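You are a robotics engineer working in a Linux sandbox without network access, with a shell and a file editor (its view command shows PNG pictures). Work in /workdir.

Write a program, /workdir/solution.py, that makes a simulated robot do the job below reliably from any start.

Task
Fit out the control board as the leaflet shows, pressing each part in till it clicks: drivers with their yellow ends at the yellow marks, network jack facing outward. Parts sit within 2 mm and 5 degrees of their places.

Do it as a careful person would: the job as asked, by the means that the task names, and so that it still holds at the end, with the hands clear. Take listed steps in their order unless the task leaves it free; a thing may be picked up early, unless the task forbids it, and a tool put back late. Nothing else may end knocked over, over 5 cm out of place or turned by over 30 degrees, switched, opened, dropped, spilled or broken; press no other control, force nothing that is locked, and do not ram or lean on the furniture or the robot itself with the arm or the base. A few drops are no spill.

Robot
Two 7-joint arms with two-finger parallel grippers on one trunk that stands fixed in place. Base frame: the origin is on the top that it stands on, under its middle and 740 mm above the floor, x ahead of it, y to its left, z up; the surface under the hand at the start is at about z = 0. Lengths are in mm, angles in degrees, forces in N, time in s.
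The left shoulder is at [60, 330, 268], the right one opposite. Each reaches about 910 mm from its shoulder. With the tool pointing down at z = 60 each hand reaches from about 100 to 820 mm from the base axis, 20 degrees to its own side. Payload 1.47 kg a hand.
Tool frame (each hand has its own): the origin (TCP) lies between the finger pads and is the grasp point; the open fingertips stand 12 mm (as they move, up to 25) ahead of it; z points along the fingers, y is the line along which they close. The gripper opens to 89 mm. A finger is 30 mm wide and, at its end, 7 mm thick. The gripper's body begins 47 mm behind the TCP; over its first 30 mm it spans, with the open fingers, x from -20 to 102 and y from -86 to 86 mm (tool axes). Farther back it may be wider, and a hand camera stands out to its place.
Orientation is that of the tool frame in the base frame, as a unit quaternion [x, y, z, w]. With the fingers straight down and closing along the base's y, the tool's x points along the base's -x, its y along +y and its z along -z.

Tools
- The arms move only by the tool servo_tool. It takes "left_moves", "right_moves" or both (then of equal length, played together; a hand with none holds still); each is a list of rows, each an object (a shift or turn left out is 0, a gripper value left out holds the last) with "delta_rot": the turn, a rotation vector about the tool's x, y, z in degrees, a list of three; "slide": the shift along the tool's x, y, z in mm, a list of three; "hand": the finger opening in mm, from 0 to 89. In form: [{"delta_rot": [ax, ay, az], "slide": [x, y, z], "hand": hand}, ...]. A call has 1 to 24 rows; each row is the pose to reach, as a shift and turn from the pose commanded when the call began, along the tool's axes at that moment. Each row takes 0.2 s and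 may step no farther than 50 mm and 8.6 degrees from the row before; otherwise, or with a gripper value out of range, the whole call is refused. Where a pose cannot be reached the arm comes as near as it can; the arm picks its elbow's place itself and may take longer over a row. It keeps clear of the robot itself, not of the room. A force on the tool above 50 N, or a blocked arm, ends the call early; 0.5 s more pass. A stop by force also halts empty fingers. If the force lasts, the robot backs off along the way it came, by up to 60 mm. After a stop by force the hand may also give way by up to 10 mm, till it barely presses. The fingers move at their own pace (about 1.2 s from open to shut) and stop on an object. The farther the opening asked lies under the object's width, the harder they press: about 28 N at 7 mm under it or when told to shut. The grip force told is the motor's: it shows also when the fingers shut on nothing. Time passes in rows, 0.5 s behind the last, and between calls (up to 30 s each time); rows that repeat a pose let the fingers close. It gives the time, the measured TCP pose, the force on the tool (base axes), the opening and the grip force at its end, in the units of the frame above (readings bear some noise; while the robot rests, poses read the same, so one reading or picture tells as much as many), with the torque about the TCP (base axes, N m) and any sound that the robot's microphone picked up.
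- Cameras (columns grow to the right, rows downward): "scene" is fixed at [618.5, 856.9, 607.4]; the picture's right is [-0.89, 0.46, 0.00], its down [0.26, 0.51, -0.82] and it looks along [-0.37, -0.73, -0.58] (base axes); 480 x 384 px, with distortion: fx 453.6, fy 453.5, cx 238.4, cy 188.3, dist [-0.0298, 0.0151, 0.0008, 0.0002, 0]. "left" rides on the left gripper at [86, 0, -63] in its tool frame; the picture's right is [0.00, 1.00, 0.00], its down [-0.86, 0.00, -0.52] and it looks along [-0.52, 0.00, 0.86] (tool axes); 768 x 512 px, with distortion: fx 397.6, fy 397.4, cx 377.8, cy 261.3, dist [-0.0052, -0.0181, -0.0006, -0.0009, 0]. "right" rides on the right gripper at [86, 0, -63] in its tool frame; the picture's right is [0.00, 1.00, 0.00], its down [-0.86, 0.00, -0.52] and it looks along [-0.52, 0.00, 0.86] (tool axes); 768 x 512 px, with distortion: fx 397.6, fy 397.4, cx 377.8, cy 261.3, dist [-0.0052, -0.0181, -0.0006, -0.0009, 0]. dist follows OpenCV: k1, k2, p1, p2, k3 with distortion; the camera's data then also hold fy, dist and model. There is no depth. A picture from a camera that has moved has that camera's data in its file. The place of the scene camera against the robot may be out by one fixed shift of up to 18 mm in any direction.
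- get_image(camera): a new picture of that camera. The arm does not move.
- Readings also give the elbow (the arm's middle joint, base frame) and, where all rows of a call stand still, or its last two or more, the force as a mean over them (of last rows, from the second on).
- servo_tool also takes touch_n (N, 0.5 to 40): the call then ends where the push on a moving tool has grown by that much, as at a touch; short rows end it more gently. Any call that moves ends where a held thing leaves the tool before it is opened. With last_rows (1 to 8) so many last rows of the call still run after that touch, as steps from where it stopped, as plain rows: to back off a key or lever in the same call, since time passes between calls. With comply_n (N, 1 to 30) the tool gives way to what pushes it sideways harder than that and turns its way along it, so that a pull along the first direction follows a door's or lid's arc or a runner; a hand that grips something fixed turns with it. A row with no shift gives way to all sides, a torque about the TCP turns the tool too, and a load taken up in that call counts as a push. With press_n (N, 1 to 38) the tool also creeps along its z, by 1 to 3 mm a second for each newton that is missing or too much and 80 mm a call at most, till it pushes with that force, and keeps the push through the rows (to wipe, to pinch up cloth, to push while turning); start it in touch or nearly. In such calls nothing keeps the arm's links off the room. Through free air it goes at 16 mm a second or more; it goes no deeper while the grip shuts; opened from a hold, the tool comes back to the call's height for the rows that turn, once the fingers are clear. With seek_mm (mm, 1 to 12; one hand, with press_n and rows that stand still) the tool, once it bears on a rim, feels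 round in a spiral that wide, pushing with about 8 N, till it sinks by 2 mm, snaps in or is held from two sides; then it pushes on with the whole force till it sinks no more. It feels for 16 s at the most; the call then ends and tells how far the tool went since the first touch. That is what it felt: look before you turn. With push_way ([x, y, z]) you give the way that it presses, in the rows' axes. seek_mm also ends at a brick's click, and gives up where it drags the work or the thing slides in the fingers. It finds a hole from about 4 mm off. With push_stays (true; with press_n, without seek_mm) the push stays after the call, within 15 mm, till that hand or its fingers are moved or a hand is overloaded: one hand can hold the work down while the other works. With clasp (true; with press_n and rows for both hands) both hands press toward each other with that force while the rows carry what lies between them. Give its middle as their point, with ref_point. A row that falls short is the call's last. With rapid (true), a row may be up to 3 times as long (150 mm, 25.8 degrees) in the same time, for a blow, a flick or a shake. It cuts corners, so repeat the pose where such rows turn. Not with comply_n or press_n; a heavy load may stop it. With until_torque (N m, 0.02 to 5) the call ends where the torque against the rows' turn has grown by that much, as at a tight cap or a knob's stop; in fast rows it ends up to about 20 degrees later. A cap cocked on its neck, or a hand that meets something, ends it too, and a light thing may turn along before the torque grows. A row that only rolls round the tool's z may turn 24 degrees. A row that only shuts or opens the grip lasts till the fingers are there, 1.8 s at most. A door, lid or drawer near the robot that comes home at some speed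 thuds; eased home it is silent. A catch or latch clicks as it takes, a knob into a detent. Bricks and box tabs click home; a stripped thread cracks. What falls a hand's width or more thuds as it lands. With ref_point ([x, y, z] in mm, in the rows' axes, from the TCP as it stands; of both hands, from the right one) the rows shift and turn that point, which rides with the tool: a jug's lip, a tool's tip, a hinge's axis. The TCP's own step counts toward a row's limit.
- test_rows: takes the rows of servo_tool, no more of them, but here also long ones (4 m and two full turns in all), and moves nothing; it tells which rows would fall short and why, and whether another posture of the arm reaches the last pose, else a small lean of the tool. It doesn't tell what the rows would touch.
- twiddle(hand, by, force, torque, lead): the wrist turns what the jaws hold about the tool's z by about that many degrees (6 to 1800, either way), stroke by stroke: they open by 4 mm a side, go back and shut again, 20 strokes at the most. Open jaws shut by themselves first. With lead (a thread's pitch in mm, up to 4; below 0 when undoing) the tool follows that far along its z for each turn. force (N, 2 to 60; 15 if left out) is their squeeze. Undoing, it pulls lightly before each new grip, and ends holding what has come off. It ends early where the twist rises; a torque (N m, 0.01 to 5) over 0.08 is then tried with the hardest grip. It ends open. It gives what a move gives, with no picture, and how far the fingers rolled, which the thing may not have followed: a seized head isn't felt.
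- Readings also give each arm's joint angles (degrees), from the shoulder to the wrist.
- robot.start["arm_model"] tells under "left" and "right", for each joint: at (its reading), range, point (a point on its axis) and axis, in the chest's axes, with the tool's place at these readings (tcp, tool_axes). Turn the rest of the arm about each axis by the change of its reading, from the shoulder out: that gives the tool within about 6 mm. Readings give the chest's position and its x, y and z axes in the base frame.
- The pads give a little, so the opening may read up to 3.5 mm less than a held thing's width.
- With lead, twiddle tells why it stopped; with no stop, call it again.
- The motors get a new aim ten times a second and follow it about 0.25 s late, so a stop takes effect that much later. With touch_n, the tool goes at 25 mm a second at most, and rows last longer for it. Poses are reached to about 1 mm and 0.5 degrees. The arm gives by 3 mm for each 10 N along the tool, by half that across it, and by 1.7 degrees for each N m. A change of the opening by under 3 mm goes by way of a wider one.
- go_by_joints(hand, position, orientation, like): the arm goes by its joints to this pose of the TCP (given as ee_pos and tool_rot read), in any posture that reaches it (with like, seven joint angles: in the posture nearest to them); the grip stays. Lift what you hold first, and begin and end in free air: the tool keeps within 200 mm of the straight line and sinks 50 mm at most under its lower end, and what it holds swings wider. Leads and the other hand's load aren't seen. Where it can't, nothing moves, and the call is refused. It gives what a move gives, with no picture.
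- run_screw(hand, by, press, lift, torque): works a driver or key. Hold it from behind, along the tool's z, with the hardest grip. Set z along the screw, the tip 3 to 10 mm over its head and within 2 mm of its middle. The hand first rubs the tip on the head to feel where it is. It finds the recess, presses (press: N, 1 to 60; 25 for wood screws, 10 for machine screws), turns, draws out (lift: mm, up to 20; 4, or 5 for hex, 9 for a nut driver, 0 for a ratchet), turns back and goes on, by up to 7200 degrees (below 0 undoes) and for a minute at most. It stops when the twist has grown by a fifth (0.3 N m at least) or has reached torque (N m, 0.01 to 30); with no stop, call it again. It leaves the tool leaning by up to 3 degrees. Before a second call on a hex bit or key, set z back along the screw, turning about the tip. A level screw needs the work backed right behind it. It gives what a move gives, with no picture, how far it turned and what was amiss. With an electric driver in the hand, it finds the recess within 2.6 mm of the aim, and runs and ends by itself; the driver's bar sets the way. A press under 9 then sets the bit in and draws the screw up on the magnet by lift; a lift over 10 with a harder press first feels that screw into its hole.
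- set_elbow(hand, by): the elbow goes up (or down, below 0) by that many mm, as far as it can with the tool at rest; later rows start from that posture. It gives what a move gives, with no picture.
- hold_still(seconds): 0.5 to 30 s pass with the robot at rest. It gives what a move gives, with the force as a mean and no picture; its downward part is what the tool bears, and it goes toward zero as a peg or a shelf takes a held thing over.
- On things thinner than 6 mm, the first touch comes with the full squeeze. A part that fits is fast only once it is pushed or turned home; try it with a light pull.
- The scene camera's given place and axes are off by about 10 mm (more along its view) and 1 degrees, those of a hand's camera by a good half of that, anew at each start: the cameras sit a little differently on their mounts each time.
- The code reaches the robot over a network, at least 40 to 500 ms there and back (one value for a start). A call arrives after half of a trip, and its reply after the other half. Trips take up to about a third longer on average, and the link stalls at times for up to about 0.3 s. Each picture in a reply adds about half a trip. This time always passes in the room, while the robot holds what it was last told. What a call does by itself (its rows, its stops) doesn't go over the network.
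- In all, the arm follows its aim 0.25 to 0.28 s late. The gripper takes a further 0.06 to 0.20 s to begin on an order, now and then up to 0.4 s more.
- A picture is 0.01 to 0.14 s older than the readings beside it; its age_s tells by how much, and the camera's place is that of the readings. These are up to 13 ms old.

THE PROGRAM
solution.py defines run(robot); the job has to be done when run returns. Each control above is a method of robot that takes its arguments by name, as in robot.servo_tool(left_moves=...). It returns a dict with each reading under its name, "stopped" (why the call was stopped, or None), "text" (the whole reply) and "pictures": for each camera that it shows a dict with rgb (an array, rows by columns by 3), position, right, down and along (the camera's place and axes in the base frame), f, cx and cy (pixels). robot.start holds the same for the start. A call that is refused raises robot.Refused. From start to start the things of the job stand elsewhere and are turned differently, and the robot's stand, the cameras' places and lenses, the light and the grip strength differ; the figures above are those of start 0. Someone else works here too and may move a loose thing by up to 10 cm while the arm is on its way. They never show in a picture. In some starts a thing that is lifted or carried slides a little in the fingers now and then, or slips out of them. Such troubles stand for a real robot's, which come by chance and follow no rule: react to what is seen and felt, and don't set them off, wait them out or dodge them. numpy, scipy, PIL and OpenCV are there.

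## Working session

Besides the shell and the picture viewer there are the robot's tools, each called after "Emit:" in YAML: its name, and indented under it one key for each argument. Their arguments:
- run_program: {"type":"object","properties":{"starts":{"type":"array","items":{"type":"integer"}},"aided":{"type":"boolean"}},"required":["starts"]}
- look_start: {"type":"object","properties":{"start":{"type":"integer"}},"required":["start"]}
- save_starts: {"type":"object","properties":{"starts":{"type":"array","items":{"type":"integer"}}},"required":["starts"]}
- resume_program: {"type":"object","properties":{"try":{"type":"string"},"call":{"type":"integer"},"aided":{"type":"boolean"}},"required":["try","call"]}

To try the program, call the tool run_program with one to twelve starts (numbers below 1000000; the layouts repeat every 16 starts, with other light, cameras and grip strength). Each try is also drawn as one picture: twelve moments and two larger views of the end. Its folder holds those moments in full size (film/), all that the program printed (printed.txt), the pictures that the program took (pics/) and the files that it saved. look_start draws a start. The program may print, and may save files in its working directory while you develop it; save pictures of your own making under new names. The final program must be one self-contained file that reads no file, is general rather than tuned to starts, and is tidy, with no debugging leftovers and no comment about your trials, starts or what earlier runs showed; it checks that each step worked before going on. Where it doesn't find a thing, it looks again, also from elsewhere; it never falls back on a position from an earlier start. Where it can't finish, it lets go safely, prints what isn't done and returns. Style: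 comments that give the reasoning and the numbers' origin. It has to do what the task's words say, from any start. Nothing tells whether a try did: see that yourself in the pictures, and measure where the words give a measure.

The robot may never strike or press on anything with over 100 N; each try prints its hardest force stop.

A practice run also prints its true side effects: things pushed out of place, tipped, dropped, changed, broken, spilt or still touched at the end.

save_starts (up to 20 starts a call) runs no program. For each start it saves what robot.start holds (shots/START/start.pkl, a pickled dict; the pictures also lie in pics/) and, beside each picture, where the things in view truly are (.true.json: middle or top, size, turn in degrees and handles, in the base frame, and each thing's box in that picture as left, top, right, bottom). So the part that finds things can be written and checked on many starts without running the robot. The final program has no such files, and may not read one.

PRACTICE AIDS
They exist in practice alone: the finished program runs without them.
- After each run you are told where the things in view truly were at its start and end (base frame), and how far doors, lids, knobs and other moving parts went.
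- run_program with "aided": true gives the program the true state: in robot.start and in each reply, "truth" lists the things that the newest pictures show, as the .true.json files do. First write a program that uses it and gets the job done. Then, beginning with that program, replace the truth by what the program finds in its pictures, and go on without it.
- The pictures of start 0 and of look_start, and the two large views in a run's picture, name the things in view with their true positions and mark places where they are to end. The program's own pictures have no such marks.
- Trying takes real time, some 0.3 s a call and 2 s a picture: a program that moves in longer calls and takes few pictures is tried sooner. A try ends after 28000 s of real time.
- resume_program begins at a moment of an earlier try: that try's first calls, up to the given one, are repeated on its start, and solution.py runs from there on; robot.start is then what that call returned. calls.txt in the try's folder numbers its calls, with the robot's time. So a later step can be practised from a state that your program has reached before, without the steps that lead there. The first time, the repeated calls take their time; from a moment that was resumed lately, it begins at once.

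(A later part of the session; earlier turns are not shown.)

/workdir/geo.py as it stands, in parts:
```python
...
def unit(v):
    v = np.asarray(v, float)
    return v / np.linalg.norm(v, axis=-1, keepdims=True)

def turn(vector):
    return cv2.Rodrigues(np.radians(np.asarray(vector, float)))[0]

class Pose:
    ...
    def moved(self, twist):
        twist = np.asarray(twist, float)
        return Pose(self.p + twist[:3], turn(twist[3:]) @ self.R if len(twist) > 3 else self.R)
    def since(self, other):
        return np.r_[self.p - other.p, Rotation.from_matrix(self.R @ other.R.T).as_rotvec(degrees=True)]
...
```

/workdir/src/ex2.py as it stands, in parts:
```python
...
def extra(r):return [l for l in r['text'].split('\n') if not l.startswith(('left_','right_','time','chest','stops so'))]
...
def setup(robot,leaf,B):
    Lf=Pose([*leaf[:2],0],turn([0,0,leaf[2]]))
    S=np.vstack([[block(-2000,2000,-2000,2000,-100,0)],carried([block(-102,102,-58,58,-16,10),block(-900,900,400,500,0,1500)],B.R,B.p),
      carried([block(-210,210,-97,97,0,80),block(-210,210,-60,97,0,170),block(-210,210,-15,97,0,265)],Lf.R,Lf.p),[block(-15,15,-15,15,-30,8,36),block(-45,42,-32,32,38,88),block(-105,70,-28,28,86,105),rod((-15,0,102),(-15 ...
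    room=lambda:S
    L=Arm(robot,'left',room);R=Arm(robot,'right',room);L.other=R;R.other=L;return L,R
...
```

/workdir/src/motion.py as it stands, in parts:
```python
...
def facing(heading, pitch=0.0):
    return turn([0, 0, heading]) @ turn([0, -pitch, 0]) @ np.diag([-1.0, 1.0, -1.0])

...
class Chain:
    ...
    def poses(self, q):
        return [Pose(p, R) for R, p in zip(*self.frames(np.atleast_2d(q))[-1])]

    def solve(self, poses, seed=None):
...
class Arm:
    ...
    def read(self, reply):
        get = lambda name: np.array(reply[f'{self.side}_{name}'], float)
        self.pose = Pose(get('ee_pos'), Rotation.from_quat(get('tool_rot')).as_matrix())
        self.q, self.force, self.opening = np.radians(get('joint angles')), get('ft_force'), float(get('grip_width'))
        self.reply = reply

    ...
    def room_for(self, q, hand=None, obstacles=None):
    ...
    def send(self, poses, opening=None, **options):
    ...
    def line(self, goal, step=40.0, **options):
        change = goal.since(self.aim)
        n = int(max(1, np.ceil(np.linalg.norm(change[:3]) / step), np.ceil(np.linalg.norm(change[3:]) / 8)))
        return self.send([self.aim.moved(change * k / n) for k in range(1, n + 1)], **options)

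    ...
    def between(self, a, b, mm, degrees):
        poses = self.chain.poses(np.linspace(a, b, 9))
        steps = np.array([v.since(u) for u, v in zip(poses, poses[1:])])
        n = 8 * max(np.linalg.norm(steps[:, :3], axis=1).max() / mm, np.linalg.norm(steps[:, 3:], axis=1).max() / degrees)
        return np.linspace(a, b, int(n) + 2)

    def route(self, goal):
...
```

```bash
cd /workdir; cat > solution.py <<'E'
import sys; sys.path[:0]=['/workdir','/workdir/src']
from ex2 import *
def run(robot):
    B=Pose([353.6,219.6,15.6],turn([0,0,-135]))
    L,R=setup(robot,(572,1,-135),B)
    def gj(A,c):
        P=A.chain.poses(c)[0];dq=np.degrees(np.abs(c-A.q));t=A.reply['time'];path=A.chain.poses(np.linspace(A.q,c,20));X=np.array([p.p for p in path]);d=unit(X[-1]-X[0]+1e-6)
        info=f'len {np.linalg.norm(np.diff(X,axis=0),axis=1).sum():.0f} sink {min(X[0,2],X[-1,2])-X[:,2].min():.0f} off {np.linalg.norm(np.cross(X-X[0],d),axis=1).max():.0f}'
        try:
            A.read(robot.go_by_joints(hand=A.side,position=P.p.tolist(),orientation=Rotation.from_matrix(P.R).as_quat().tolist(),like=np.degrees(c).tolist()));A.aim=P
            print(A.side[0],P.p.round(),'dq',dq.round(),info,'dt %.1f'%(A.reply['time']-t),'q3 %.1f'%np.degrees(A.q[2]),A.pose.since(P)[:3],[x for x in extra(A.reply) if 'allow' not in x])
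        except robot.Refused as e:
            print('REFUSED',e,P.p.round(),dq.round(),info);A.send(A.chain.poses(A.between(A.q,c,42,7.5)[1:]))
    def tr(A,p):
        q=A.chain.solve([p])[0]
        if A.room_for(q)[0]<3:print('skip',p);return
        for c in A.route(q):gj(A,c)
    R.line(R.aim.moved([0,0,100]));tr(L,Pose([260,600,260],facing(-60)))
    P=[Pose([283,-174,390],facing(-120)),Pose([350,220,100],facing(135)),Pose([350,220,100],facing(-45)),Pose([350,220,100],facing(20)),Pose([350,220,100],facing(90)),Pose([355,220,100],facing(90)),Pose([200,0,100],facing(100)),Pose([420,50,100],facing(-100)),Pose([150,-100,100],facing(170)),Pose([274,286,96],facing(57)),Pose([300,60,130],facing(60,40)),Pose([130,230,90],facing(140,25)),Pose([85,0,90],facing(170,25)),Pose([283,-174,390],facing(-120))]
    for p in P:tr(R,p)
    for p in [Pose([350,220,100],facing(135)),Pose([650,330,100],facing(60)),Pose([360,540,100],facing(-40)),Pose([160,240,90],facing(140,25)),Pose([370,270,100],facing(-45)),Pose([260,600,260],facing(-60))]:tr(L,p)
E
```

```text
(no output)
```

Emit:
run_program:
  starts: [2]
  aided: true

```text
start 2: the program ran to its end; ended at 73 s after 24 calls; force stops 0; side effects: none; picture: runs/017_start2/film.png
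truly, at the start (base frame, mm): blue motor driver middle [279.0, 417.0, 11.0], turned 14.0 degrees; blue motor driver middle [269.0, 306.0, 11.0], turned 53.0 degrees; blue motor driver middle [558.0, 325.0, 11.0], turned -3.0 degrees; red motor driver middle [571.0, 269.0, 11.0], turned -169.0 degrees; network module middle [502.0, 390.0, 12.0], turned -35.0 degrees; red fuse middle [559.0, 206.0, 2.0], turned 173.0 degrees; blue fuse middle [423.0, 48.0, 2.0], turned -30.0 degrees; fuse cover middle [154.0, 239.0, 13.0], turned -47.0 degrees; terminal block middle [465.0, 151.0, 11.0], turned -20.0 degrees; terminal block middle [321.0, -4.0, 11.0], turned -155.0 degrees; control board leaflet middle [572.0, 1.0, 133.0], turned -135.0 degrees; fuse rack middle [194.0, 88.0, 7.0], turned -135.0 degrees
truly, at the end (base frame, mm): blue motor driver middle [279.0, 417.0, 11.0], turned 14.0 degrees; blue motor driver middle [269.0, 306.0, 11.0], turned 53.0 degrees; blue motor driver middle [558.0, 325.0, 11.0], turned -3.0 degrees; red motor driver middle [571.0, 269.0, 11.0], turned -169.0 degrees; network module middle [502.0, 390.0, 12.0], turned -35.0 degrees; red fuse middle [559.0, 206.0, 2.0], turned 173.0 degrees; blue fuse middle [423.0, 48.0, 2.0], turned -30.0 degrees; fuse cover middle [154.0, 239.0, 13.0], turned -47.0 degrees; terminal block middle [465.0, 151.0, 11.0], turned -20.0 degrees; terminal block middle [321.0, -4.0, 11.0], turned -155.0 degrees
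0.3  0.5 -0.3] []
r [ 283. -174.  390.] dq [  6.  58.   6.  53.   2.   5. 108.] len 318 sink 0 off 38 dt 5.2 q3 0.4 [-0.4  0.3  0. ] []
r [350. 220. 100.] dq [ 28.  75.   0.  37.   0.  38. 132.] len 528 sink 0 off 81 dt 3.3 q3 -1.5 [-0.3  0.5 -0.5] []
r [350. 220. 100.] dq [  1.   0.   2.   0.   1.   0. 179.] len 1 sink 0 off 0 dt 4.4 q3 0.3 [ 0.4  0.3 -0.4] []
r [350. 220. 100.] dq [ 0.  0.  0.  0.  0.  0. 65.] len 1 sink 0 off 0 dt 2.0 q3 3.3 [ 0.6 -0.2  0.5] []
r [350. 220. 100.] dq [  3.   0.   3.   0.   2.   0. 289.] len 1 sink 0 off 0 dt 6.4 q3 -2.3 [0.4 0.  0. ] []
r [355. 220. 100.] dq [2. 0. 2. 1. 2. 0. 1.] len 5 sink 0 off 0 dt 0.8 q3 -0.6 [ 0.2 -0.3 -0.7] []
r [200.  -0. 100.] dq [ 5. 46.  1. 64.  0. 18.  4.] len 274 sink 0 off 21 dt 2.1 q3 3.6 [-0.4 -0.3 -0.2] []
r [420.  50. 100.] dq [ 17.  28.   4.  36.   1.   8. 180.] len 231 sink 0 off 20 dt 4.2 q3 1.7 [-0.3  0.1  0.1] []
r [ 150. -100.  100.] dq [ 24.  54.   2.  56.   1.   2. 112.] len 324 sink 0 off 42 dt 3.0 q3 1.2 [-0.3 -0.2  0.2] []
r [177. -44. 408.] dq [  0.   5.   1.  56.   1.  51. 244.] len 324 sink 0 off 34 dt 5.7 q3 -0.1 [ 0.1  0.4 -0.1] []
r [274. 286.  96.] dq [ 3. 74.  0. 39.  0. 34.  0.] len 488 sink 0 off 65 dt 2.2 q3 3.5 [-0.1  0.1 -0.4] []
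r [216.   8. 509.] dq [ 3. 54.  4.  4.  3. 49.  0.] len 519 sink 0 off 58 dt 1.9 q3 2.0 [ 0.  -0.4  0. ] []
r [300.  60. 130.] dq [  1.  12.   2.  54. 162. 113. 184.] len 790 sink 0 off 248 dt 4.5 q3 -0.5 [ 0.2 -0.1 -0.5] []
skip [130. 230.  90.] [-40.  25. 180.]
r [ 85.  -0. 130.] dq [ 10.  17.   0.  17. 132.  56.  42.] len 370 sink 0 off 112 dt 3.3 q3 2.6 [-0.1 -0.7  0.1] []
r [85. -0. 90.] dq [4. 7. 3. 1. 4. 7. 5.] len 40 sink 0 off 1 dt 1.0 q3 3.1 [-0.4 -0.4  0. ] []
r [ 283. -174.  390.] dq [35. 29.  3. 30. 37. 49. 80.] len 430 sink 0 off 67 dt 2.3 q3 0.3 [ 0.1 -0.3 -0.2] []
l [350. 220. 100.] dq [73.  9.  1. 22.  0. 31. 91.] len 460 sink 0 off 77 dt 52.7 q3 0.3 [-0.2 -0.  -0.2] []
l [650. 330. 100.] dq [20. 49.  0. 63.  0. 13. 95.] len 332 sink 0 off 39 dt 2.7 q3 2.3 [-0.1  0.6 -0.5] []
l [360. 540. 100.] dq [ 33.  38.   2.  52.   1.  14. 224.] len 373 sink 0 off 46 dt 5.1 q3 -0.6 [-0.5  0.5  0.3] []
l [160. 240.  90.] dq [ 76.  27.   1.  22.   1.  30. 104.] len 411 sink 0 off 83 dt 2.8 q3 -0.4 [-0.5  0.2 -0.1] []
l [370. 270. 100.] dq [ 31.  17.   0.  13.   0.  30. 145.] len 220 sink 0 off 24 dt 3.6 q3 1.6 [0.5 0.  0.2] []
l [260. 600. 260.] dq [63. 10.  2. 20.  0. 30. 79.] len 409 sink 0 off 62 dt 2.4 q3 -0.9 [-0.5  0.   0.7] []
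```

```bash
cd /workdir; cat runs/017_start2/printed.txt | cut -c1-220
```

```text
l [260. 600. 260.] dq [ 1.  3. 15. 18.  6. 15. 72.] len 146 sink 0 off 8 dt 3.4 q3 -0.9 [ 0.3  0.5 -0.3] []
r [ 283. -174.  390.] dq [  6.  58.   6.  53.   2.   5. 108.] len 318 sink 0 off 38 dt 5.2 q3 0.4 [-0.4  0.3  0. ] []
r [350. 220. 100.] dq [ 28.  75.   0.  37.   0.  38. 132.] len 528 sink 0 off 81 dt 3.3 q3 -1.5 [-0.3  0.5 -0.5] []
r [350. 220. 100.] dq [  1.   0.   2.   0.   1.   0. 179.] len 1 sink 0 off 0 dt 4.4 q3 0.3 [ 0.4  0.3 -0.4] []
r [350. 220. 100.] dq [ 0.  0.  0.  0.  0.  0. 65.] len 1 sink 0 off 0 dt 2.0 q3 3.3 [ 0.6 -0.2  0.5] []
r [350. 220. 100.] dq [  3.   0.   3.   0.   2.   0. 289.] len 1 sink 0 off 0 dt 6.4 q3 -2.3 [0.4 0.  0. ] []
r [355. 220. 100.] dq [2. 0. 2. 1. 2. 0. 1.] len 5 sink 0 off 0 dt 0.8 q3 -0.6 [ 0.2 -0.3 -0.7] []
r [200.  -0. 100.] dq [ 5. 46.  1. 64.  0. 18.  4.] len 274 sink 0 off 21 dt 2.1 q3 3.6 [-0.4 -0.3 -0.2] []
r [420.  50. 100.] dq [ 17.  28.   4.  36.   1.   8. 180.] len 231 sink 0 off 20 dt 4.2 q3 1.7 [-0.3  0.1  0.1] []
r [ 150. -100.  100.] dq [ 24.  54.   2.  56.   1.   2. 112.] len 324 sink 0 off 42 dt 3.0 q3 1.2 [-0.3 -0.2  0.2] []
r [177. -44. 408.] dq [  0.   5.   1.  56.   1.  51. 244.] len 324 sink 0 off 34 dt 5.7 q3 -0.1 [ 0.1  0.4 -0.1] []
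r [274. 286.  96.] dq [ 3. 74.  0. 39.  0. 34.  0.] len 488 sink 0 off 65 dt 2.2 q3 3.5 [-0.1  0.1 -0.4] []
r [216.   8. 509.] dq [ 3. 54.  4.  4.  3. 49.  0.] len 519 sink 0 off 58 dt 1.9 q3 2.0 [ 0.  -0.4  0. ] []
r [300.  60. 130.] dq [  1.  12.   2.  54. 162. 113. 184.] len 790 sink 0 off 248 dt 4.5 q3 -0.5 [ 0.2 -0.1 -0.5] []
skip [130. 230.  90.] [-40.  25. 180.]
r [ 85.  -0. 130.] dq [ 10.  17.   0.  17. 132.  56.  42.] len 370 sink 0 off 112 dt 3.3 q3 2.6 [-0.1 -0.7  0.1] []
r [85. -0. 90.] dq [4. 7. 3. 1. 4. 7. 5.] len 40 sink 0 off 1 dt 1.0 q3 3.1 [-0.4 -0.4  0. ] []
r [ 283. -174.  390.] dq [35. 29.  3. 30. 37. 49. 80.] len 430 sink 0 off 67 dt 2.3 q3 0.3 [ 0.1 -0.3 -0.2] []
l [350. 220. 100.] dq [73.  9.  1. 22.  0. 31. 91.] len 460 sink 0 off 77 dt 52.7 q3 0.3 [-0.2 -0.  -0.2] []
l [650. 330. 100.] dq [20. 49.  0. 63.  0. 13. 95.] len 332 sink 0 off 39 dt 2.7 q3 2.3 [-0.1  0.6 -0.5] []
l [360. 540. 100.] dq [ 33.  38.   2.  52.   1.  14. 224.] len 373 sink 0 off 46 dt 5.1 q3 -0.6 [-0.5  0.5  0.3] []
l [160. 240.  90.] dq [ 76.  27.   1.  22.   1.  30. 104.] len 411 sink 0 off 83 dt 2.8 q3 -0.4 [-0.5  0.2 -0.1] []
l [370. 270. 100.] dq [ 31.  17.   0.  13.   0.  30. 145.] len 220 sink 0 off 24 dt 3.6 q3 1.6 [0.5 0.  0.2] []
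l [260. 600. 260.] dq [63. 10.  2. 20.  0. 30. 79.] len 409 sink 0 off 62 dt 2.4 q3 -0.9 [-0.5  0.   0.7] []
```

```bash
cd /workdir && ls -la && wc -l geo.py src/*.py
```

```text
total 120
drwxr-xr-x  9 agent agent 4096 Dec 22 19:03 .
drwxr-xr-x 22 root  root  4096 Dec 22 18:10 ..
drwxr-xr-x  2 agent agent 4096 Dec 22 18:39 __pycache__
-rw-r--r--  1 agent agent  868 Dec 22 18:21 an1.py
-rw-r--r--  1 agent agent 2205 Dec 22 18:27 ba.py
-rw-r--r--  1 agent agent 3916 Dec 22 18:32 ba2.py
-rw-r--r--  1 agent agent 4872 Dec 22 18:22 base.py
-rw-r--r--  1 agent agent 2368 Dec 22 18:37 cal.py
-rw-r--r--  1 agent agent 1305 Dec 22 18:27 cam.py
-rw-r--r--  1 agent agent 2608 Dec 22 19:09 collect.py
-rw-r--r--  1 agent agent 1217 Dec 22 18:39 ex.py
-rw-r--r--  1 agent agent 3164 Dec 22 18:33 fitboard.py
-rw-r--r--  1 agent agent 3967 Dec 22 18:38 fitparts.py
-rw-r--r--  1 agent agent 9383 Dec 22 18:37 geo.py
-rw-r--r--  1 agent agent  613 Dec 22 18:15 mont.py
-rw-r--r--  1 agent agent  647 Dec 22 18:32 o1.py
drwxr-xr-x  2 agent agent 4096 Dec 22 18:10 pics
-rw-r--r--  1 agent agent  800 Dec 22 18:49 rect.py
drwxr-xr-x 36 agent agent 4096 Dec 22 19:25 runs
drwxr-xr-x 18 agent agent 4096 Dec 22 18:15 shots
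-rw-r--r--  1 agent agent  546 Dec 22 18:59 show.py
-rw-r--r--  1 agent agent 1958 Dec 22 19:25 solution.py
drwxr-xr-x  3 agent agent 4096 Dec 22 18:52 src
drwxr-xr-x  3 agent agent 4096 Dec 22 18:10 start0
-rw-r--r--  1 agent agent  968 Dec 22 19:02 t1.py
drwxr-xr-x  2 agent agent 4096 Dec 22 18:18 v
  183 geo.py
   40 src/ex2.py
  236 src/motion.py
  459 total
```

```bash
cd /workdir && cat geo.py
```

```text
import numpy as np, cv2
from scipy.spatial.transform import Rotation

def unit(v):
    v = np.asarray(v, float)
    return v / np.linalg.norm(v, axis=-1, keepdims=True)

def turn(vector):
    return cv2.Rodrigues(np.radians(np.asarray(vector, float)))[0]

class Pose:
    def __init__(self, p=(0, 0, 0), R=None):
        self.p = np.array(p, float)
        self.R = np.eye(3) if R is None else np.array(R, float)
    def __mul__(self, other):
        return Pose(self.p + self.R @ other.p, self.R @ other.R)
    def __call__(self, points):
        return np.asarray(points, float) @ self.R.T + self.p
    def inv(self):
        return Pose(-self.R.T @ self.p, self.R.T)
    def moved(self, twist):
        twist = np.asarray(twist, float)
        return Pose(self.p + twist[:3], turn(twist[3:]) @ self.R if len(twist) > 3 else self.R)
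    def since(self, other):
        return np.r_[self.p - other.p, Rotation.from_matrix(self.R @ other.R.T).as_rotvec(degrees=True)]
    def __repr__(self):
        return '%s %s' % (np.round(self.p, 2), np.round(Rotation.from_matrix(self.R).as_euler('ZYX', degrees=True), 2))

class Shape:
    def __init__(self, boxes, step=4.0):
        self.material = [b[0] for b in boxes]
        self.lo = np.array([b[1:7:2] for b in boxes], float)
        self.hi = np.array([b[2:7:2] for b in boxes], float)
        mids, halves, src = [], [], []
        for k, (b, lo, hi) in enumerate(zip(boxes, self.lo, self.hi)):
            if len(b) > 7:
                continue
            for a in range(3):
                length = hi[a] - lo[a]
                if length < 2:
                    continue
                n = max(1, round(length / step))
                for t in (np.arange(n) + 0.5) / n:
                    for s1 in (0, 1):
                        for s2 in (0, 1):
                            w = np.roll([t, s1, s2], a)
                            if hi[2] - lo[2] < 0.5 and w[2] == 0: continue
                            mids.append(lo + w * (hi - lo))
                            halves.append(np.eye(3)[a] * min(length / n / 2, length / 2 - 0.5))
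                            src.append((k, *w))
        self.mids, self.halves, self.src = np.array(mids), np.array(halves), np.array(src)

def cast(bodies, origin, rays):
    depth = np.full(len(rays), np.inf)
    label = np.full((len(rays), 3), -1)
    rows = np.arange(len(rays))
    for k, (shape, pose) in enumerate(bodies):
        o = pose.R.T @ (origin - pose.p)
        d = rays @ pose.R
        inv = 1 / np.where(np.abs(d) < 1e-9, 1e-9, d)[:, None, :]
        t0, t1 = (shape.lo - o) * inv, (shape.hi - o) * inv
        enter = np.minimum(t0, t1)
        near, far = enter.max(2), np.maximum(t0, t1).min(2)
        near[(near > far) | (near < 0)] = np.inf
        box = near.argmin(1)
        t = near[rows, box]
        hit = t < depth
        depth[hit] = t[hit]
        label[hit] = np.c_[np.full(len(rays), k), box, enter[rows, box].argmax(1)][hit]
    return depth, label

class View:
    def __init__(self, pic, pose=None):
        self.rgb = pic['rgb']
        self.img = self.rgb.astype(np.float32)
        self.f = np.array([pic['f'], pic.get('fy', pic['f'])])
        self.c = np.array([pic['cx'], pic['cy']])
        self.k = np.array(pic.get('dist', np.zeros(5)), float)
        self.told = Pose(pic['position'], Rotation.from_matrix(np.array([pic['right'], pic['down'], pic['along']]).T).as_matrix())
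        self.pose = pose or self.told
    def project(self, points):
        Y = (np.asarray(points, float) - self.pose.p) @ self.pose.R
        z = np.maximum(Y[..., 2], 1e-3)
        x, y, k = Y[..., 0] / z, Y[..., 1] / z, self.k
        r = np.minimum(x * x + y * y, 2.0)
        g = 1 + r * (k[0] + r * (k[1] + r * k[4]))
        return np.stack([x * g + 2 * k[2] * x * y + k[3] * (r + 2 * x * x), y * g + k[2] * (r + 2 * y * y) + 2 * k[3] * x * y], -1) * self.f + self.c
    def rays(self, pixels):
        K = np.array([[self.f[0], 0, self.c[0]], [0, self.f[1], self.c[1]], [0, 0, 1]])
        n = cv2.undistortPoints(np.asarray(pixels, float).reshape(-1, 1, 2), K, self.k).reshape(-1, 2)
        return unit(np.c_[n, np.ones(len(n))]) @ self.pose.R.T
    def on_level(self, pixels, z):
        d = self.rays(pixels)
        return self.pose.p + d * ((z - self.pose.p[2]) / d[:, 2])[:, None]
    def inside(self, pixels, margin=0):
        h, w = self.rgb.shape[:2]
        return (pixels[..., 0] > margin) & (pixels[..., 0] < w - 1 - margin) & (pixels[..., 1] > margin) & (pixels[..., 1] < h - 1 - margin)

def visible_edges(view, shape, pose, others=()):
    X, H = pose(shape.mids), shape.halves @ pose.R.T
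    uv = view.project(X)
    along = view.project(X + H) - uv
    length = np.linalg.norm(along, axis=1)
    idx = np.flatnonzero(view.inside(uv, 6) & (length > 1.0))
    if not len(idx): return idx
    bodies = [(shape, pose), *others]
    dist = np.linalg.norm(X[idx] - view.pose.p, axis=1)
    depth, _ = cast(bodies, view.pose.p, unit(X[idx] - view.pose.p))
    keep = depth > dist - 0.3
    idx, dist = idx[keep], dist[keep]
    if not len(idx): return idx
    n = along[idx, ::-1] * [1, -1] / length[idx, None]
    sides = []
    for s in (-0.8, 0.8):
        d, l = cast(bodies, view.pose.p, view.rays(uv[idx] + s * n))
        sides.append((d, l, np.array([bodies[b][0].material[k] if b >= 0 else '' for b, k, _ in l])))
    (d0, l0, m0), (d1, l1, m1) = sides
    differ = (m0 != m1) | (l0[:, 2] != l1[:, 2]) | (np.abs(np.minimum(d0, 1e4) - np.minimum(d1, 1e4)) > 2.5)
    return idx[differ & (np.minimum(d0, d1) > dist - 6)]

def find_edges(view, X, H, reach):
    uv = view.project(X)
    along = view.project(X + H) - uv
    n = unit(along[:, ::-1] * [1, -1])
    offs = np.arange(-reach - 1, reach + 1.01, 0.5)
    grid = uv[:, None, None] + offs[None, :, None, None] * n[:, None, None] + np.linspace(-0.8, 0.8, 5)[None, None, :, None] * along[:, None, None]
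    g = grid.reshape(len(X), -1, 2).astype(np.float32)
    prof = cv2.remap(view.img, g[..., 0], g[..., 1], cv2.INTER_CUBIC, borderMode=cv2.BORDER_REPLICATE).reshape(len(X), len(offs), 5, 3).mean(2)
    G = np.linalg.norm(prof[:, 2:] - prof[:, :-2], axis=2)
    a, b, c = G[:, :-2], G[:, 1:-1], G[:, 2:]
    d = offs[2:-2] + 0.25 * (a - c) / np.minimum(a - 2 * b + c, -1e-6)
    score = np.where((b >= a) & (b >= c) & (b > 3), np.sqrt(b) * np.exp(-0.5 * (offs[2:-2] / (0.6 * reach)) ** 2), 0)
    j = score.argmax(1); r = np.arange(len(X))
    ok = score[r, j] > 0
    return uv, n, np.where(ok, d[r, j], 0), np.where(ok, b[r, j], 0)

def draw(view, bodies, k=3, box=None, gamma=0.7):
    pts = []
    for i, (s, p) in enumerate(bodies):
        idx = visible_edges(view, s, p, bodies[:i] + bodies[i + 1:])
        if len(idx):
            X, H = p(s.mids[idx]), s.halves[idx] @ p.R.T
            pts.append(np.stack([view.project(X - H * .5), view.project(X + H * .5)], 1))
    pts = np.concatenate(pts) if pts else np.zeros((0, 2, 2))
    if box is None:
        a = np.maximum(pts.reshape(-1, 2).min(0) - 12, 0).astype(int); b = (pts.reshape(-1, 2).max(0) + 12).astype(int)
    else: a, b = np.array(box[:2]), np.array(box[2:])
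    im = view.rgb[a[1]:b[1], a[0]:b[0], ::-1]
    if k > 20: k = k / max(im.shape)
    im = cv2.resize((255 * (im / 255.) ** gamma).astype(np.uint8), None, fx=k, fy=k, interpolation=cv2.INTER_CUBIC)
    for q in pts:
        q = (((q - a + .5) * k - .5) * 16).astype(int); cv2.line(im, tuple(q[0]), tuple(q[1]), (255, 0, 255), 1, cv2.LINE_AA, 4)
    return im

def jacobian(view, X, n, centre):
    uv = view.project(X)
    J = np.stack([((view.project(X + e * .01) - uv) * n).sum(1) / .01 for e in np.eye(3)], 1)
    return np.c_[J, np.radians(np.cross(X - centre, J))]

def fit(shape, pose, looks, slack, reaches=(4, 3, 2, 1.5)):
    prior = np.diag(1 / np.asarray(slack, float) ** 2) if np.ndim(slack) == 1 else slack
    start = pose
    for reach in reaches:
        rows = []
        for view, others in looks:
            idx = visible_edges(view, shape, pose, others)
            X = pose(shape.mids[idx])
            uv, n, d, g = find_edges(view, X, shape.halves[idx] @ pose.R.T, reach)
            rows.append((jacobian(view, X, n, pose.p), d, g, idx, uv + n * d[:, None], n))
        J, d, g = (np.concatenate([r[k] for r in rows]) for k in range(3))
        step = np.zeros(6)
        for s in np.geomspace(reach, reach / 4, 6):
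            w = np.minimum(g / 20, 1) / (1 + ((d - J @ step) / s) ** 2) ** 2 / (s + 0.3) ** 2
            info = J.T @ (J * w[:, None])
            step = np.linalg.solve(info + prior, J.T @ (w * d) - prior @ pose.since(start))
        pose = pose.moved(step)
    good = (np.abs(d - J @ step) < 0.7) & (g > 5)
    return pose, good.mean(), info, rows

def slab(m, u, v, w, l, z0, z1): return (m, u - w / 2, u + w / 2, v - l / 2, v + l / 2, z0, z1)
BOARD = Shape([slab('pcb', 0, 0, 175.6, 103.7, -1.6, 0), slab('plate', 0, 0, 204, 116, -15.6, -8.4), slab('black', -58, -27.9, 30.7, 22.8, 0, 9.1), slab('black', -8, -25.9, 25.5, 18, 0, 8.4), slab('black', 65, 0, 14.2, 14.2, 0, .45)]
 + [slab('green', u, -34, 19.7, 11.8, 0, 8.9) for u in (34, 64)] + [slab('silver', u, v, 8, 8, 0, 12) + (0,) for u in (62, 74) for v in (20, 33)]
 + [b for u in (-57, -27, 3, 33) for b in (slab('black', u, 23.8, 17.9, 24, 0, 8.3), slab('yellow', u, 9.6, 18.1, 4.1, 0, .1), slab('white', u, 46.15, 12.5, 4.8, 0, 6.6))], 6)
```

```bash
cd /workdir && cat src/motion.py
```

```text
from geo import *
def facing(heading, pitch=0.0):
    return turn([0, 0, heading]) @ turn([0, -pitch, 0]) @ np.diag([-1.0, 1.0, -1.0])

def block(x0, x1, y0, y1, z0, z1, radius=0.0):
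    lo, hi = np.array([x0, y0, z0], float), np.array([x1, y1, z1], float)
    return np.r_[(lo + hi) / 2, np.eye(3).ravel(), np.abs(hi - lo) / 2, radius]

def rod(a, b, radius):
    a, b = np.asarray(a, float), np.asarray(b, float)
    axes = np.linalg.svd([b - a])[2]
    return np.r_[(a + b) / 2, axes.ravel(), np.linalg.norm(b - a) / 2, 0, 0, radius]

def carried(solids, R, p):
    solids = np.asarray(solids, float).reshape(-1, 16)
    Rt = np.swapaxes(R, -1, -2)
    out = np.empty(Rt.shape[:-2] + solids.shape)
    out[..., :3] = solids[:, :3] @ Rt + np.asarray(p)[..., None, :]
    out[..., 3:12] = (solids[:, 3:12].reshape(-1, 3) @ Rt).reshape(out.shape[:-1] + (9,))
    out[..., 12:] = solids[:, 12:]
    return out

def clearance(movers, others, enough=30.0):
    """movers (n,k,16), others (m,16) or (n,m,16)"""
    others = np.broadcast_to(others, (len(movers),) + others.shape[-2:])
    size = np.linalg.norm(movers[..., 12:15], axis=-1) + movers[..., 15]
    apart = movers[:, :, None, :3] - others[:, None, :, :3]
    local = np.einsum('nmij,nkmj->nkmi', others[..., 3:12].reshape(others.shape[:2] + (3, 3)), apart)
    rough = np.linalg.norm(np.maximum(np.abs(local) - others[:, None, :, 12:15], 0), axis=-1) - others[:, None, :, 15] - size[:, :, None]
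    n, k, m = np.nonzero(rough < enough)
    a, b, d = movers[n, k], others[n, m], apart[n, k, m]
    A, B = a[:, 3:12].reshape(-1, 3, 3), b[:, 3:12].reshape(-1, 3, 3)
    toward = np.einsum('pi,pij->pj', local[n, k, m] - np.clip(local[n, k, m], -b[:, 12:15], b[:, 12:15]), B)
    back = np.einsum('pij,pj->pi', A, d)
    back = np.einsum('pi,pij->pj', back - np.clip(back, -a[:, 12:15], a[:, 12:15]), A)
    axes = np.concatenate([A, B, np.cross(A[:, :, None], B[:, None]).reshape(-1, 9, 3), toward[:, None], back[:, None]], 1)
    length = np.linalg.norm(axes, axis=-1)
    room = np.abs(axes @ d[:, :, None]) - np.abs(axes @ A.transpose(0, 2, 1)) @ a[:, 12:15, None] - np.abs(axes @ B.transpose(0, 2, 1)) @ b[:, 12:15, None]
    gap = np.where(length > 1e-4, room[..., 0] / np.maximum(length, 1e-4), -np.inf).max(1) - a[:, 15] - b[:, 15]
    least = np.full(len(movers), enough)
    np.minimum.at(least, n, gap)
    return least

def tip(opening):
    return np.sqrt(55 ** 2 - (opening / 2 - 8) ** 2) - 29.8

def finger_boxes(opening):
    w, t = opening / 2, tip(opening)
    return [(-15.5, 15.5, *sorted((s * w, s * (w + thick))), t - back, t - front) for s in (-1, 1)
            for front, back, thick in ((0, 5, 8), (5, 14, 10.5), (14, 38, 13))]

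def hand_solids(opening):
    w, t = opening / 2, tip(opening)
    links = [rod((0, s * (w + 12), t - 40), (0, s * (w + 32), t - 68), 14) for s in (-1, 1)]
    return np.array([block(*b) for b in finger_boxes(opening)] + links + [
        block(-22, 22, -38, 38, -165, -62, 16), block(-55, -33, -20, 20, -125, -80, 3),
        block(72, 108, -19, 19, -105, -62, 3), rod((35, 0, -122), (85, 0, -92), 10)])

class Chain:
    def __init__(self, model, chest):
        self.at = np.radians(model['at'])
        self.limits = np.radians(model['range']).T + np.radians([[5], [-5]])
        self.points, self.axes = np.array(model['point']) + chest, unit(model['axis'])
        self.tool = Pose(np.array(model['tcp']) + chest, Rotation.from_matrix(np.array(model['tool_axes']).T).as_matrix())
        self.K = np.array([np.cross(np.eye(3), a) for a in self.axes])
        P, A = self.points, self.axes
        foot = P[0] * [1, 1, 0]
        self.column = np.array([rod(foot, P[0], 52), block(foot[0] - 45, foot[0] + 45, foot[1] - 45, foot[1] + 45, -20, -8, 22)])
        self.links = [(1, rod(P[1] - 70 * A[1], P[1] + 70 * A[1], 60)), (2, rod(P[1], P[2], 58)),
                      (3, rod(P[3] - 50 * A[3], P[3] + 50 * A[3], 58)), (3, rod(P[3], P[4], 70)),
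                      (5, rod(P[5] - 45 * A[5], P[5] + 45 * A[5], 50)), (5, rod(P[6] - 30 * A[6], P[6] - 105 * A[6], 48))]

    def frames(self, q):
        R, p, out = np.tile(np.eye(3), (len(q), 1, 1)), np.zeros((len(q), 3)), []
        for d, K, point in zip((q - self.at).T, self.K, self.points):
            step = np.eye(3) + np.sin(d)[:, None, None] * K + (1 - np.cos(d))[:, None, None] * (K @ K)
            on_axis = R @ point + p
            R = R @ step
            p = on_axis - R @ point
            out.append((R, p))
        return out + [(R @ self.tool.R, R @ self.tool.p + p)]

    def poses(self, q):
        return [Pose(p, R) for R, p in zip(*self.frames(np.atleast_2d(q))[-1])]

    def solve(self, poses, seed=None):
        goal_p, goal_R = np.array([g.p for g in poses]), np.array([g.R for g in poses])
        if seed is None:
            wrist = goal_p - 215 * goal_R[:, :, 2] - self.points[0]
            q = np.tile([0, 0, 0, 1.7, 0, 1.4, 0], (len(poses), 1))
            q[:, 0] = np.arctan2(wrist[:, 1], wrist[:, 0]) * self.axes[0, 2]
        else:
            q = np.array(np.broadcast_to(seed, (len(poses), 7)))
        todo = np.arange(len(q))
        for _ in range(30):
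            frames = self.frames(q[todo])
            R, p = frames[-1]
            miss = np.c_[(goal_p[todo] - p) / 300, Rotation.from_matrix(goal_R[todo] @ R.transpose(0, 2, 1)).as_rotvec()]
            axes = np.stack([F @ a for (F, _), a in zip(frames, self.axes)], 1)
            points = np.stack([F @ a + t for (F, t), a in zip(frames, self.points)], 1)
            J = np.concatenate([np.cross(axes, p[:, None] - points) / 300, axes], 2)
            J[:, 2] = 0
            step = np.linalg.solve(J @ J.transpose(0, 2, 1) + 1e-3 * np.eye(7), J @ miss[:, :, None])[..., 0]
            new = q[todo] + step / np.maximum(1, np.abs(step[:, :6]).max(1, keepdims=True) / 0.5)
            new[:, :6] = np.clip(new[:, :6], *self.limits[:, :6])
            q[todo] = new
            todo = todo[np.abs(miss).max(1) > 1e-3]
            if not len(todo):
                break
        if seed is None:
            q[:, 6] = (q[:, 6] + np.pi) % (2 * np.pi) - np.pi
        q[todo] = np.nan
        q[(np.abs(q[:, 6]) > self.limits[1, 6]) | (q[:, 3] < np.radians(32))] = np.nan
        return q

    def solids(self, q, hand):
        frames = self.frames(np.atleast_2d(q))
        return np.concatenate([carried(s, *frames[k]) for k, s in self.links] + [carried(hand, *frames[-1])], 1)

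class Trouble(Exception):
    pass

class Arm:
    def __init__(self, robot, side, room):
        self.robot, self.side, self.room = robot, side, room
        self.chain = Chain(robot.start['arm_model'][side], np.array(robot.start['chest position']))
        self.read(robot.start)
        self.aim = self.pose
        self.load = np.zeros((0, 16))
        self.other = None

    def read(self, reply):
        get = lambda name: np.array(reply[f'{self.side}_{name}'], float)
        self.pose = Pose(get('ee_pos'), Rotation.from_quat(get('tool_rot')).as_matrix())
        self.q, self.force, self.opening = np.radians(get('joint angles')), get('ft_force'), float(get('grip_width'))
        self.reply = reply

    def hand(self, opening=None):
        return np.vstack([hand_solids(self.opening if opening is None else opening), self.load])

    def body(self):
        return np.vstack([self.chain.column, self.chain.solids(self.q, self.hand())[0]])

    def room_for(self, q, hand=None, obstacles=None):
        q = np.atleast_2d(q)
        gaps, ok = np.full(len(q), -np.inf), np.isfinite(q[:, 0])
        if ok.any():
            if obstacles is None:
                obstacles = np.vstack([self.room(), self.other.body()])
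            solids = self.chain.solids(q[ok], self.hand() if hand is None else hand)
            own = np.concatenate([solids[:, :2], np.tile(self.chain.column, (len(solids), 1, 1))], 1)
            gaps[ok] = np.minimum(clearance(solids, obstacles), clearance(solids[:, 4:], own))
        return gaps

    def send(self, poses, opening=None, **options):
        for first in range(0, len(poses), 24):
            batch, rows = poses[first:first + 24], []
            for pose in batch:
                step = self.aim.inv() * pose
                rows.append({'slide': step.p.tolist(), 'delta_rot': step.since(Pose())[3:].tolist()})
                if opening is not None:
                    rows[-1]['hand'] = float(opening)
            reply = self.robot.servo_tool(**{f'{self.side}_moves': rows}, **options)
            self.read(reply)
            self.aim = self.pose if reply['stopped'] else batch[-1]
            if reply['stopped']:
                break
        return reply

    def line(self, goal, step=40.0, **options):
        change = goal.since(self.aim)
        n = int(max(1, np.ceil(np.linalg.norm(change[:3]) / step), np.ceil(np.linalg.norm(change[3:]) / 8)))
        return self.send([self.aim.moved(change * k / n) for k in range(1, n + 1)], **options)

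    def settle(self, goal, within=0.35):
        self.line(goal)
        for _ in range(6):
            miss = self.pose.since(goal)
            if np.linalg.norm(miss[:3]) < within and np.linalg.norm(miss[3:]) < 0.4:
                break
            self.aim = self.aim.moved(0.6 * miss)
            self.send([goal, goal])

    def grip(self, opening):
        self.send([self.aim] * 2, opening)

    def between(self, a, b, mm, degrees):
        poses = self.chain.poses(np.linspace(a, b, 9))
        steps = np.array([v.since(u) for u, v in zip(poses, poses[1:])])
        n = 8 * max(np.linalg.norm(steps[:, :3], axis=1).max() / mm, np.linalg.norm(steps[:, 3:], axis=1).max() / degrees)
        return np.linspace(a, b, int(n) + 2)

    def route(self, goal):
        obstacles = np.vstack([self.room(), self.other.body()])
        need = min(8.0, self.room_for([self.q, goal], obstacles=obstacles).min() - 1.0)
        free = lambda a, b: self.room_for(self.between(a, b, 15, 6), obstacles=obstacles).min() > need
        if free(self.q, goal):
            return [goal]
        nodes = [self.q, goal]
        for q in (self.q, goal):
            pose = self.chain.poses(q)[0]
            inward = unit((self.chain.points[0] - pose.p) * [1, 1, 0])
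            nodes += list(self.chain.solve([pose.moved(inward * back + [0, 0, up]) for up, back in ((40, 0), (120, 0), (240, 0), (120, 100), (240, 150))], q))
        for base in (self.q[0], goal[0], (self.q[0] + goal[0]) / 2):
            for roll in (self.q[6], goal[6]):
                for shoulder, elbow in ((-30, 115), (-10, 80), (-45, 95)):
                    nodes.append(np.r_[base, np.radians([shoulder, 0, elbow, 0, 180 - elbow - shoulder]), roll])
        nodes = np.array(nodes)
        nodes = nodes[(self.room_for(nodes, obstacles=obstacles) > need) | (np.arange(len(nodes)) < 2)]
        cost = np.linalg.norm((nodes[:, None] - nodes) * [1, 1, 1, 1, .5, .5, .3], axis=2) + 0.2
        checked = set()
        while True:
            total, before = dijkstra(cost, indices=0, return_predecessors=True)
            if np.isinf(total[1]):
                raise Trouble(f'the {self.side} arm finds no clear way')
            way = [1]
            while way[0]:
                way.insert(0, before[way[0]])
            for leg in zip(way, way[1:]):
                if leg not in checked and not free(*nodes[list(leg)]):
                    cost[leg] = cost[leg[::-1]] = np.inf
                    break
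                checked.add(leg)
            else:
                return list(nodes[way[1:]])

    def travel(self, goal):
        q = self.q
        for corner in self.route(goal):
            poses = self.chain.poses(self.between(q, corner, 42, 7.5)[1:])
            reply = self.send(poses)
            miss = self.pose.since(poses[-1])
            if reply['stopped'] or np.linalg.norm(miss[:3]) > 8:
                raise Trouble(f'the {self.side} arm stopped on its way {miss} {reply["stopped"]}')
            q = corner
from scipy.sparse.csgraph import dijkstra
```

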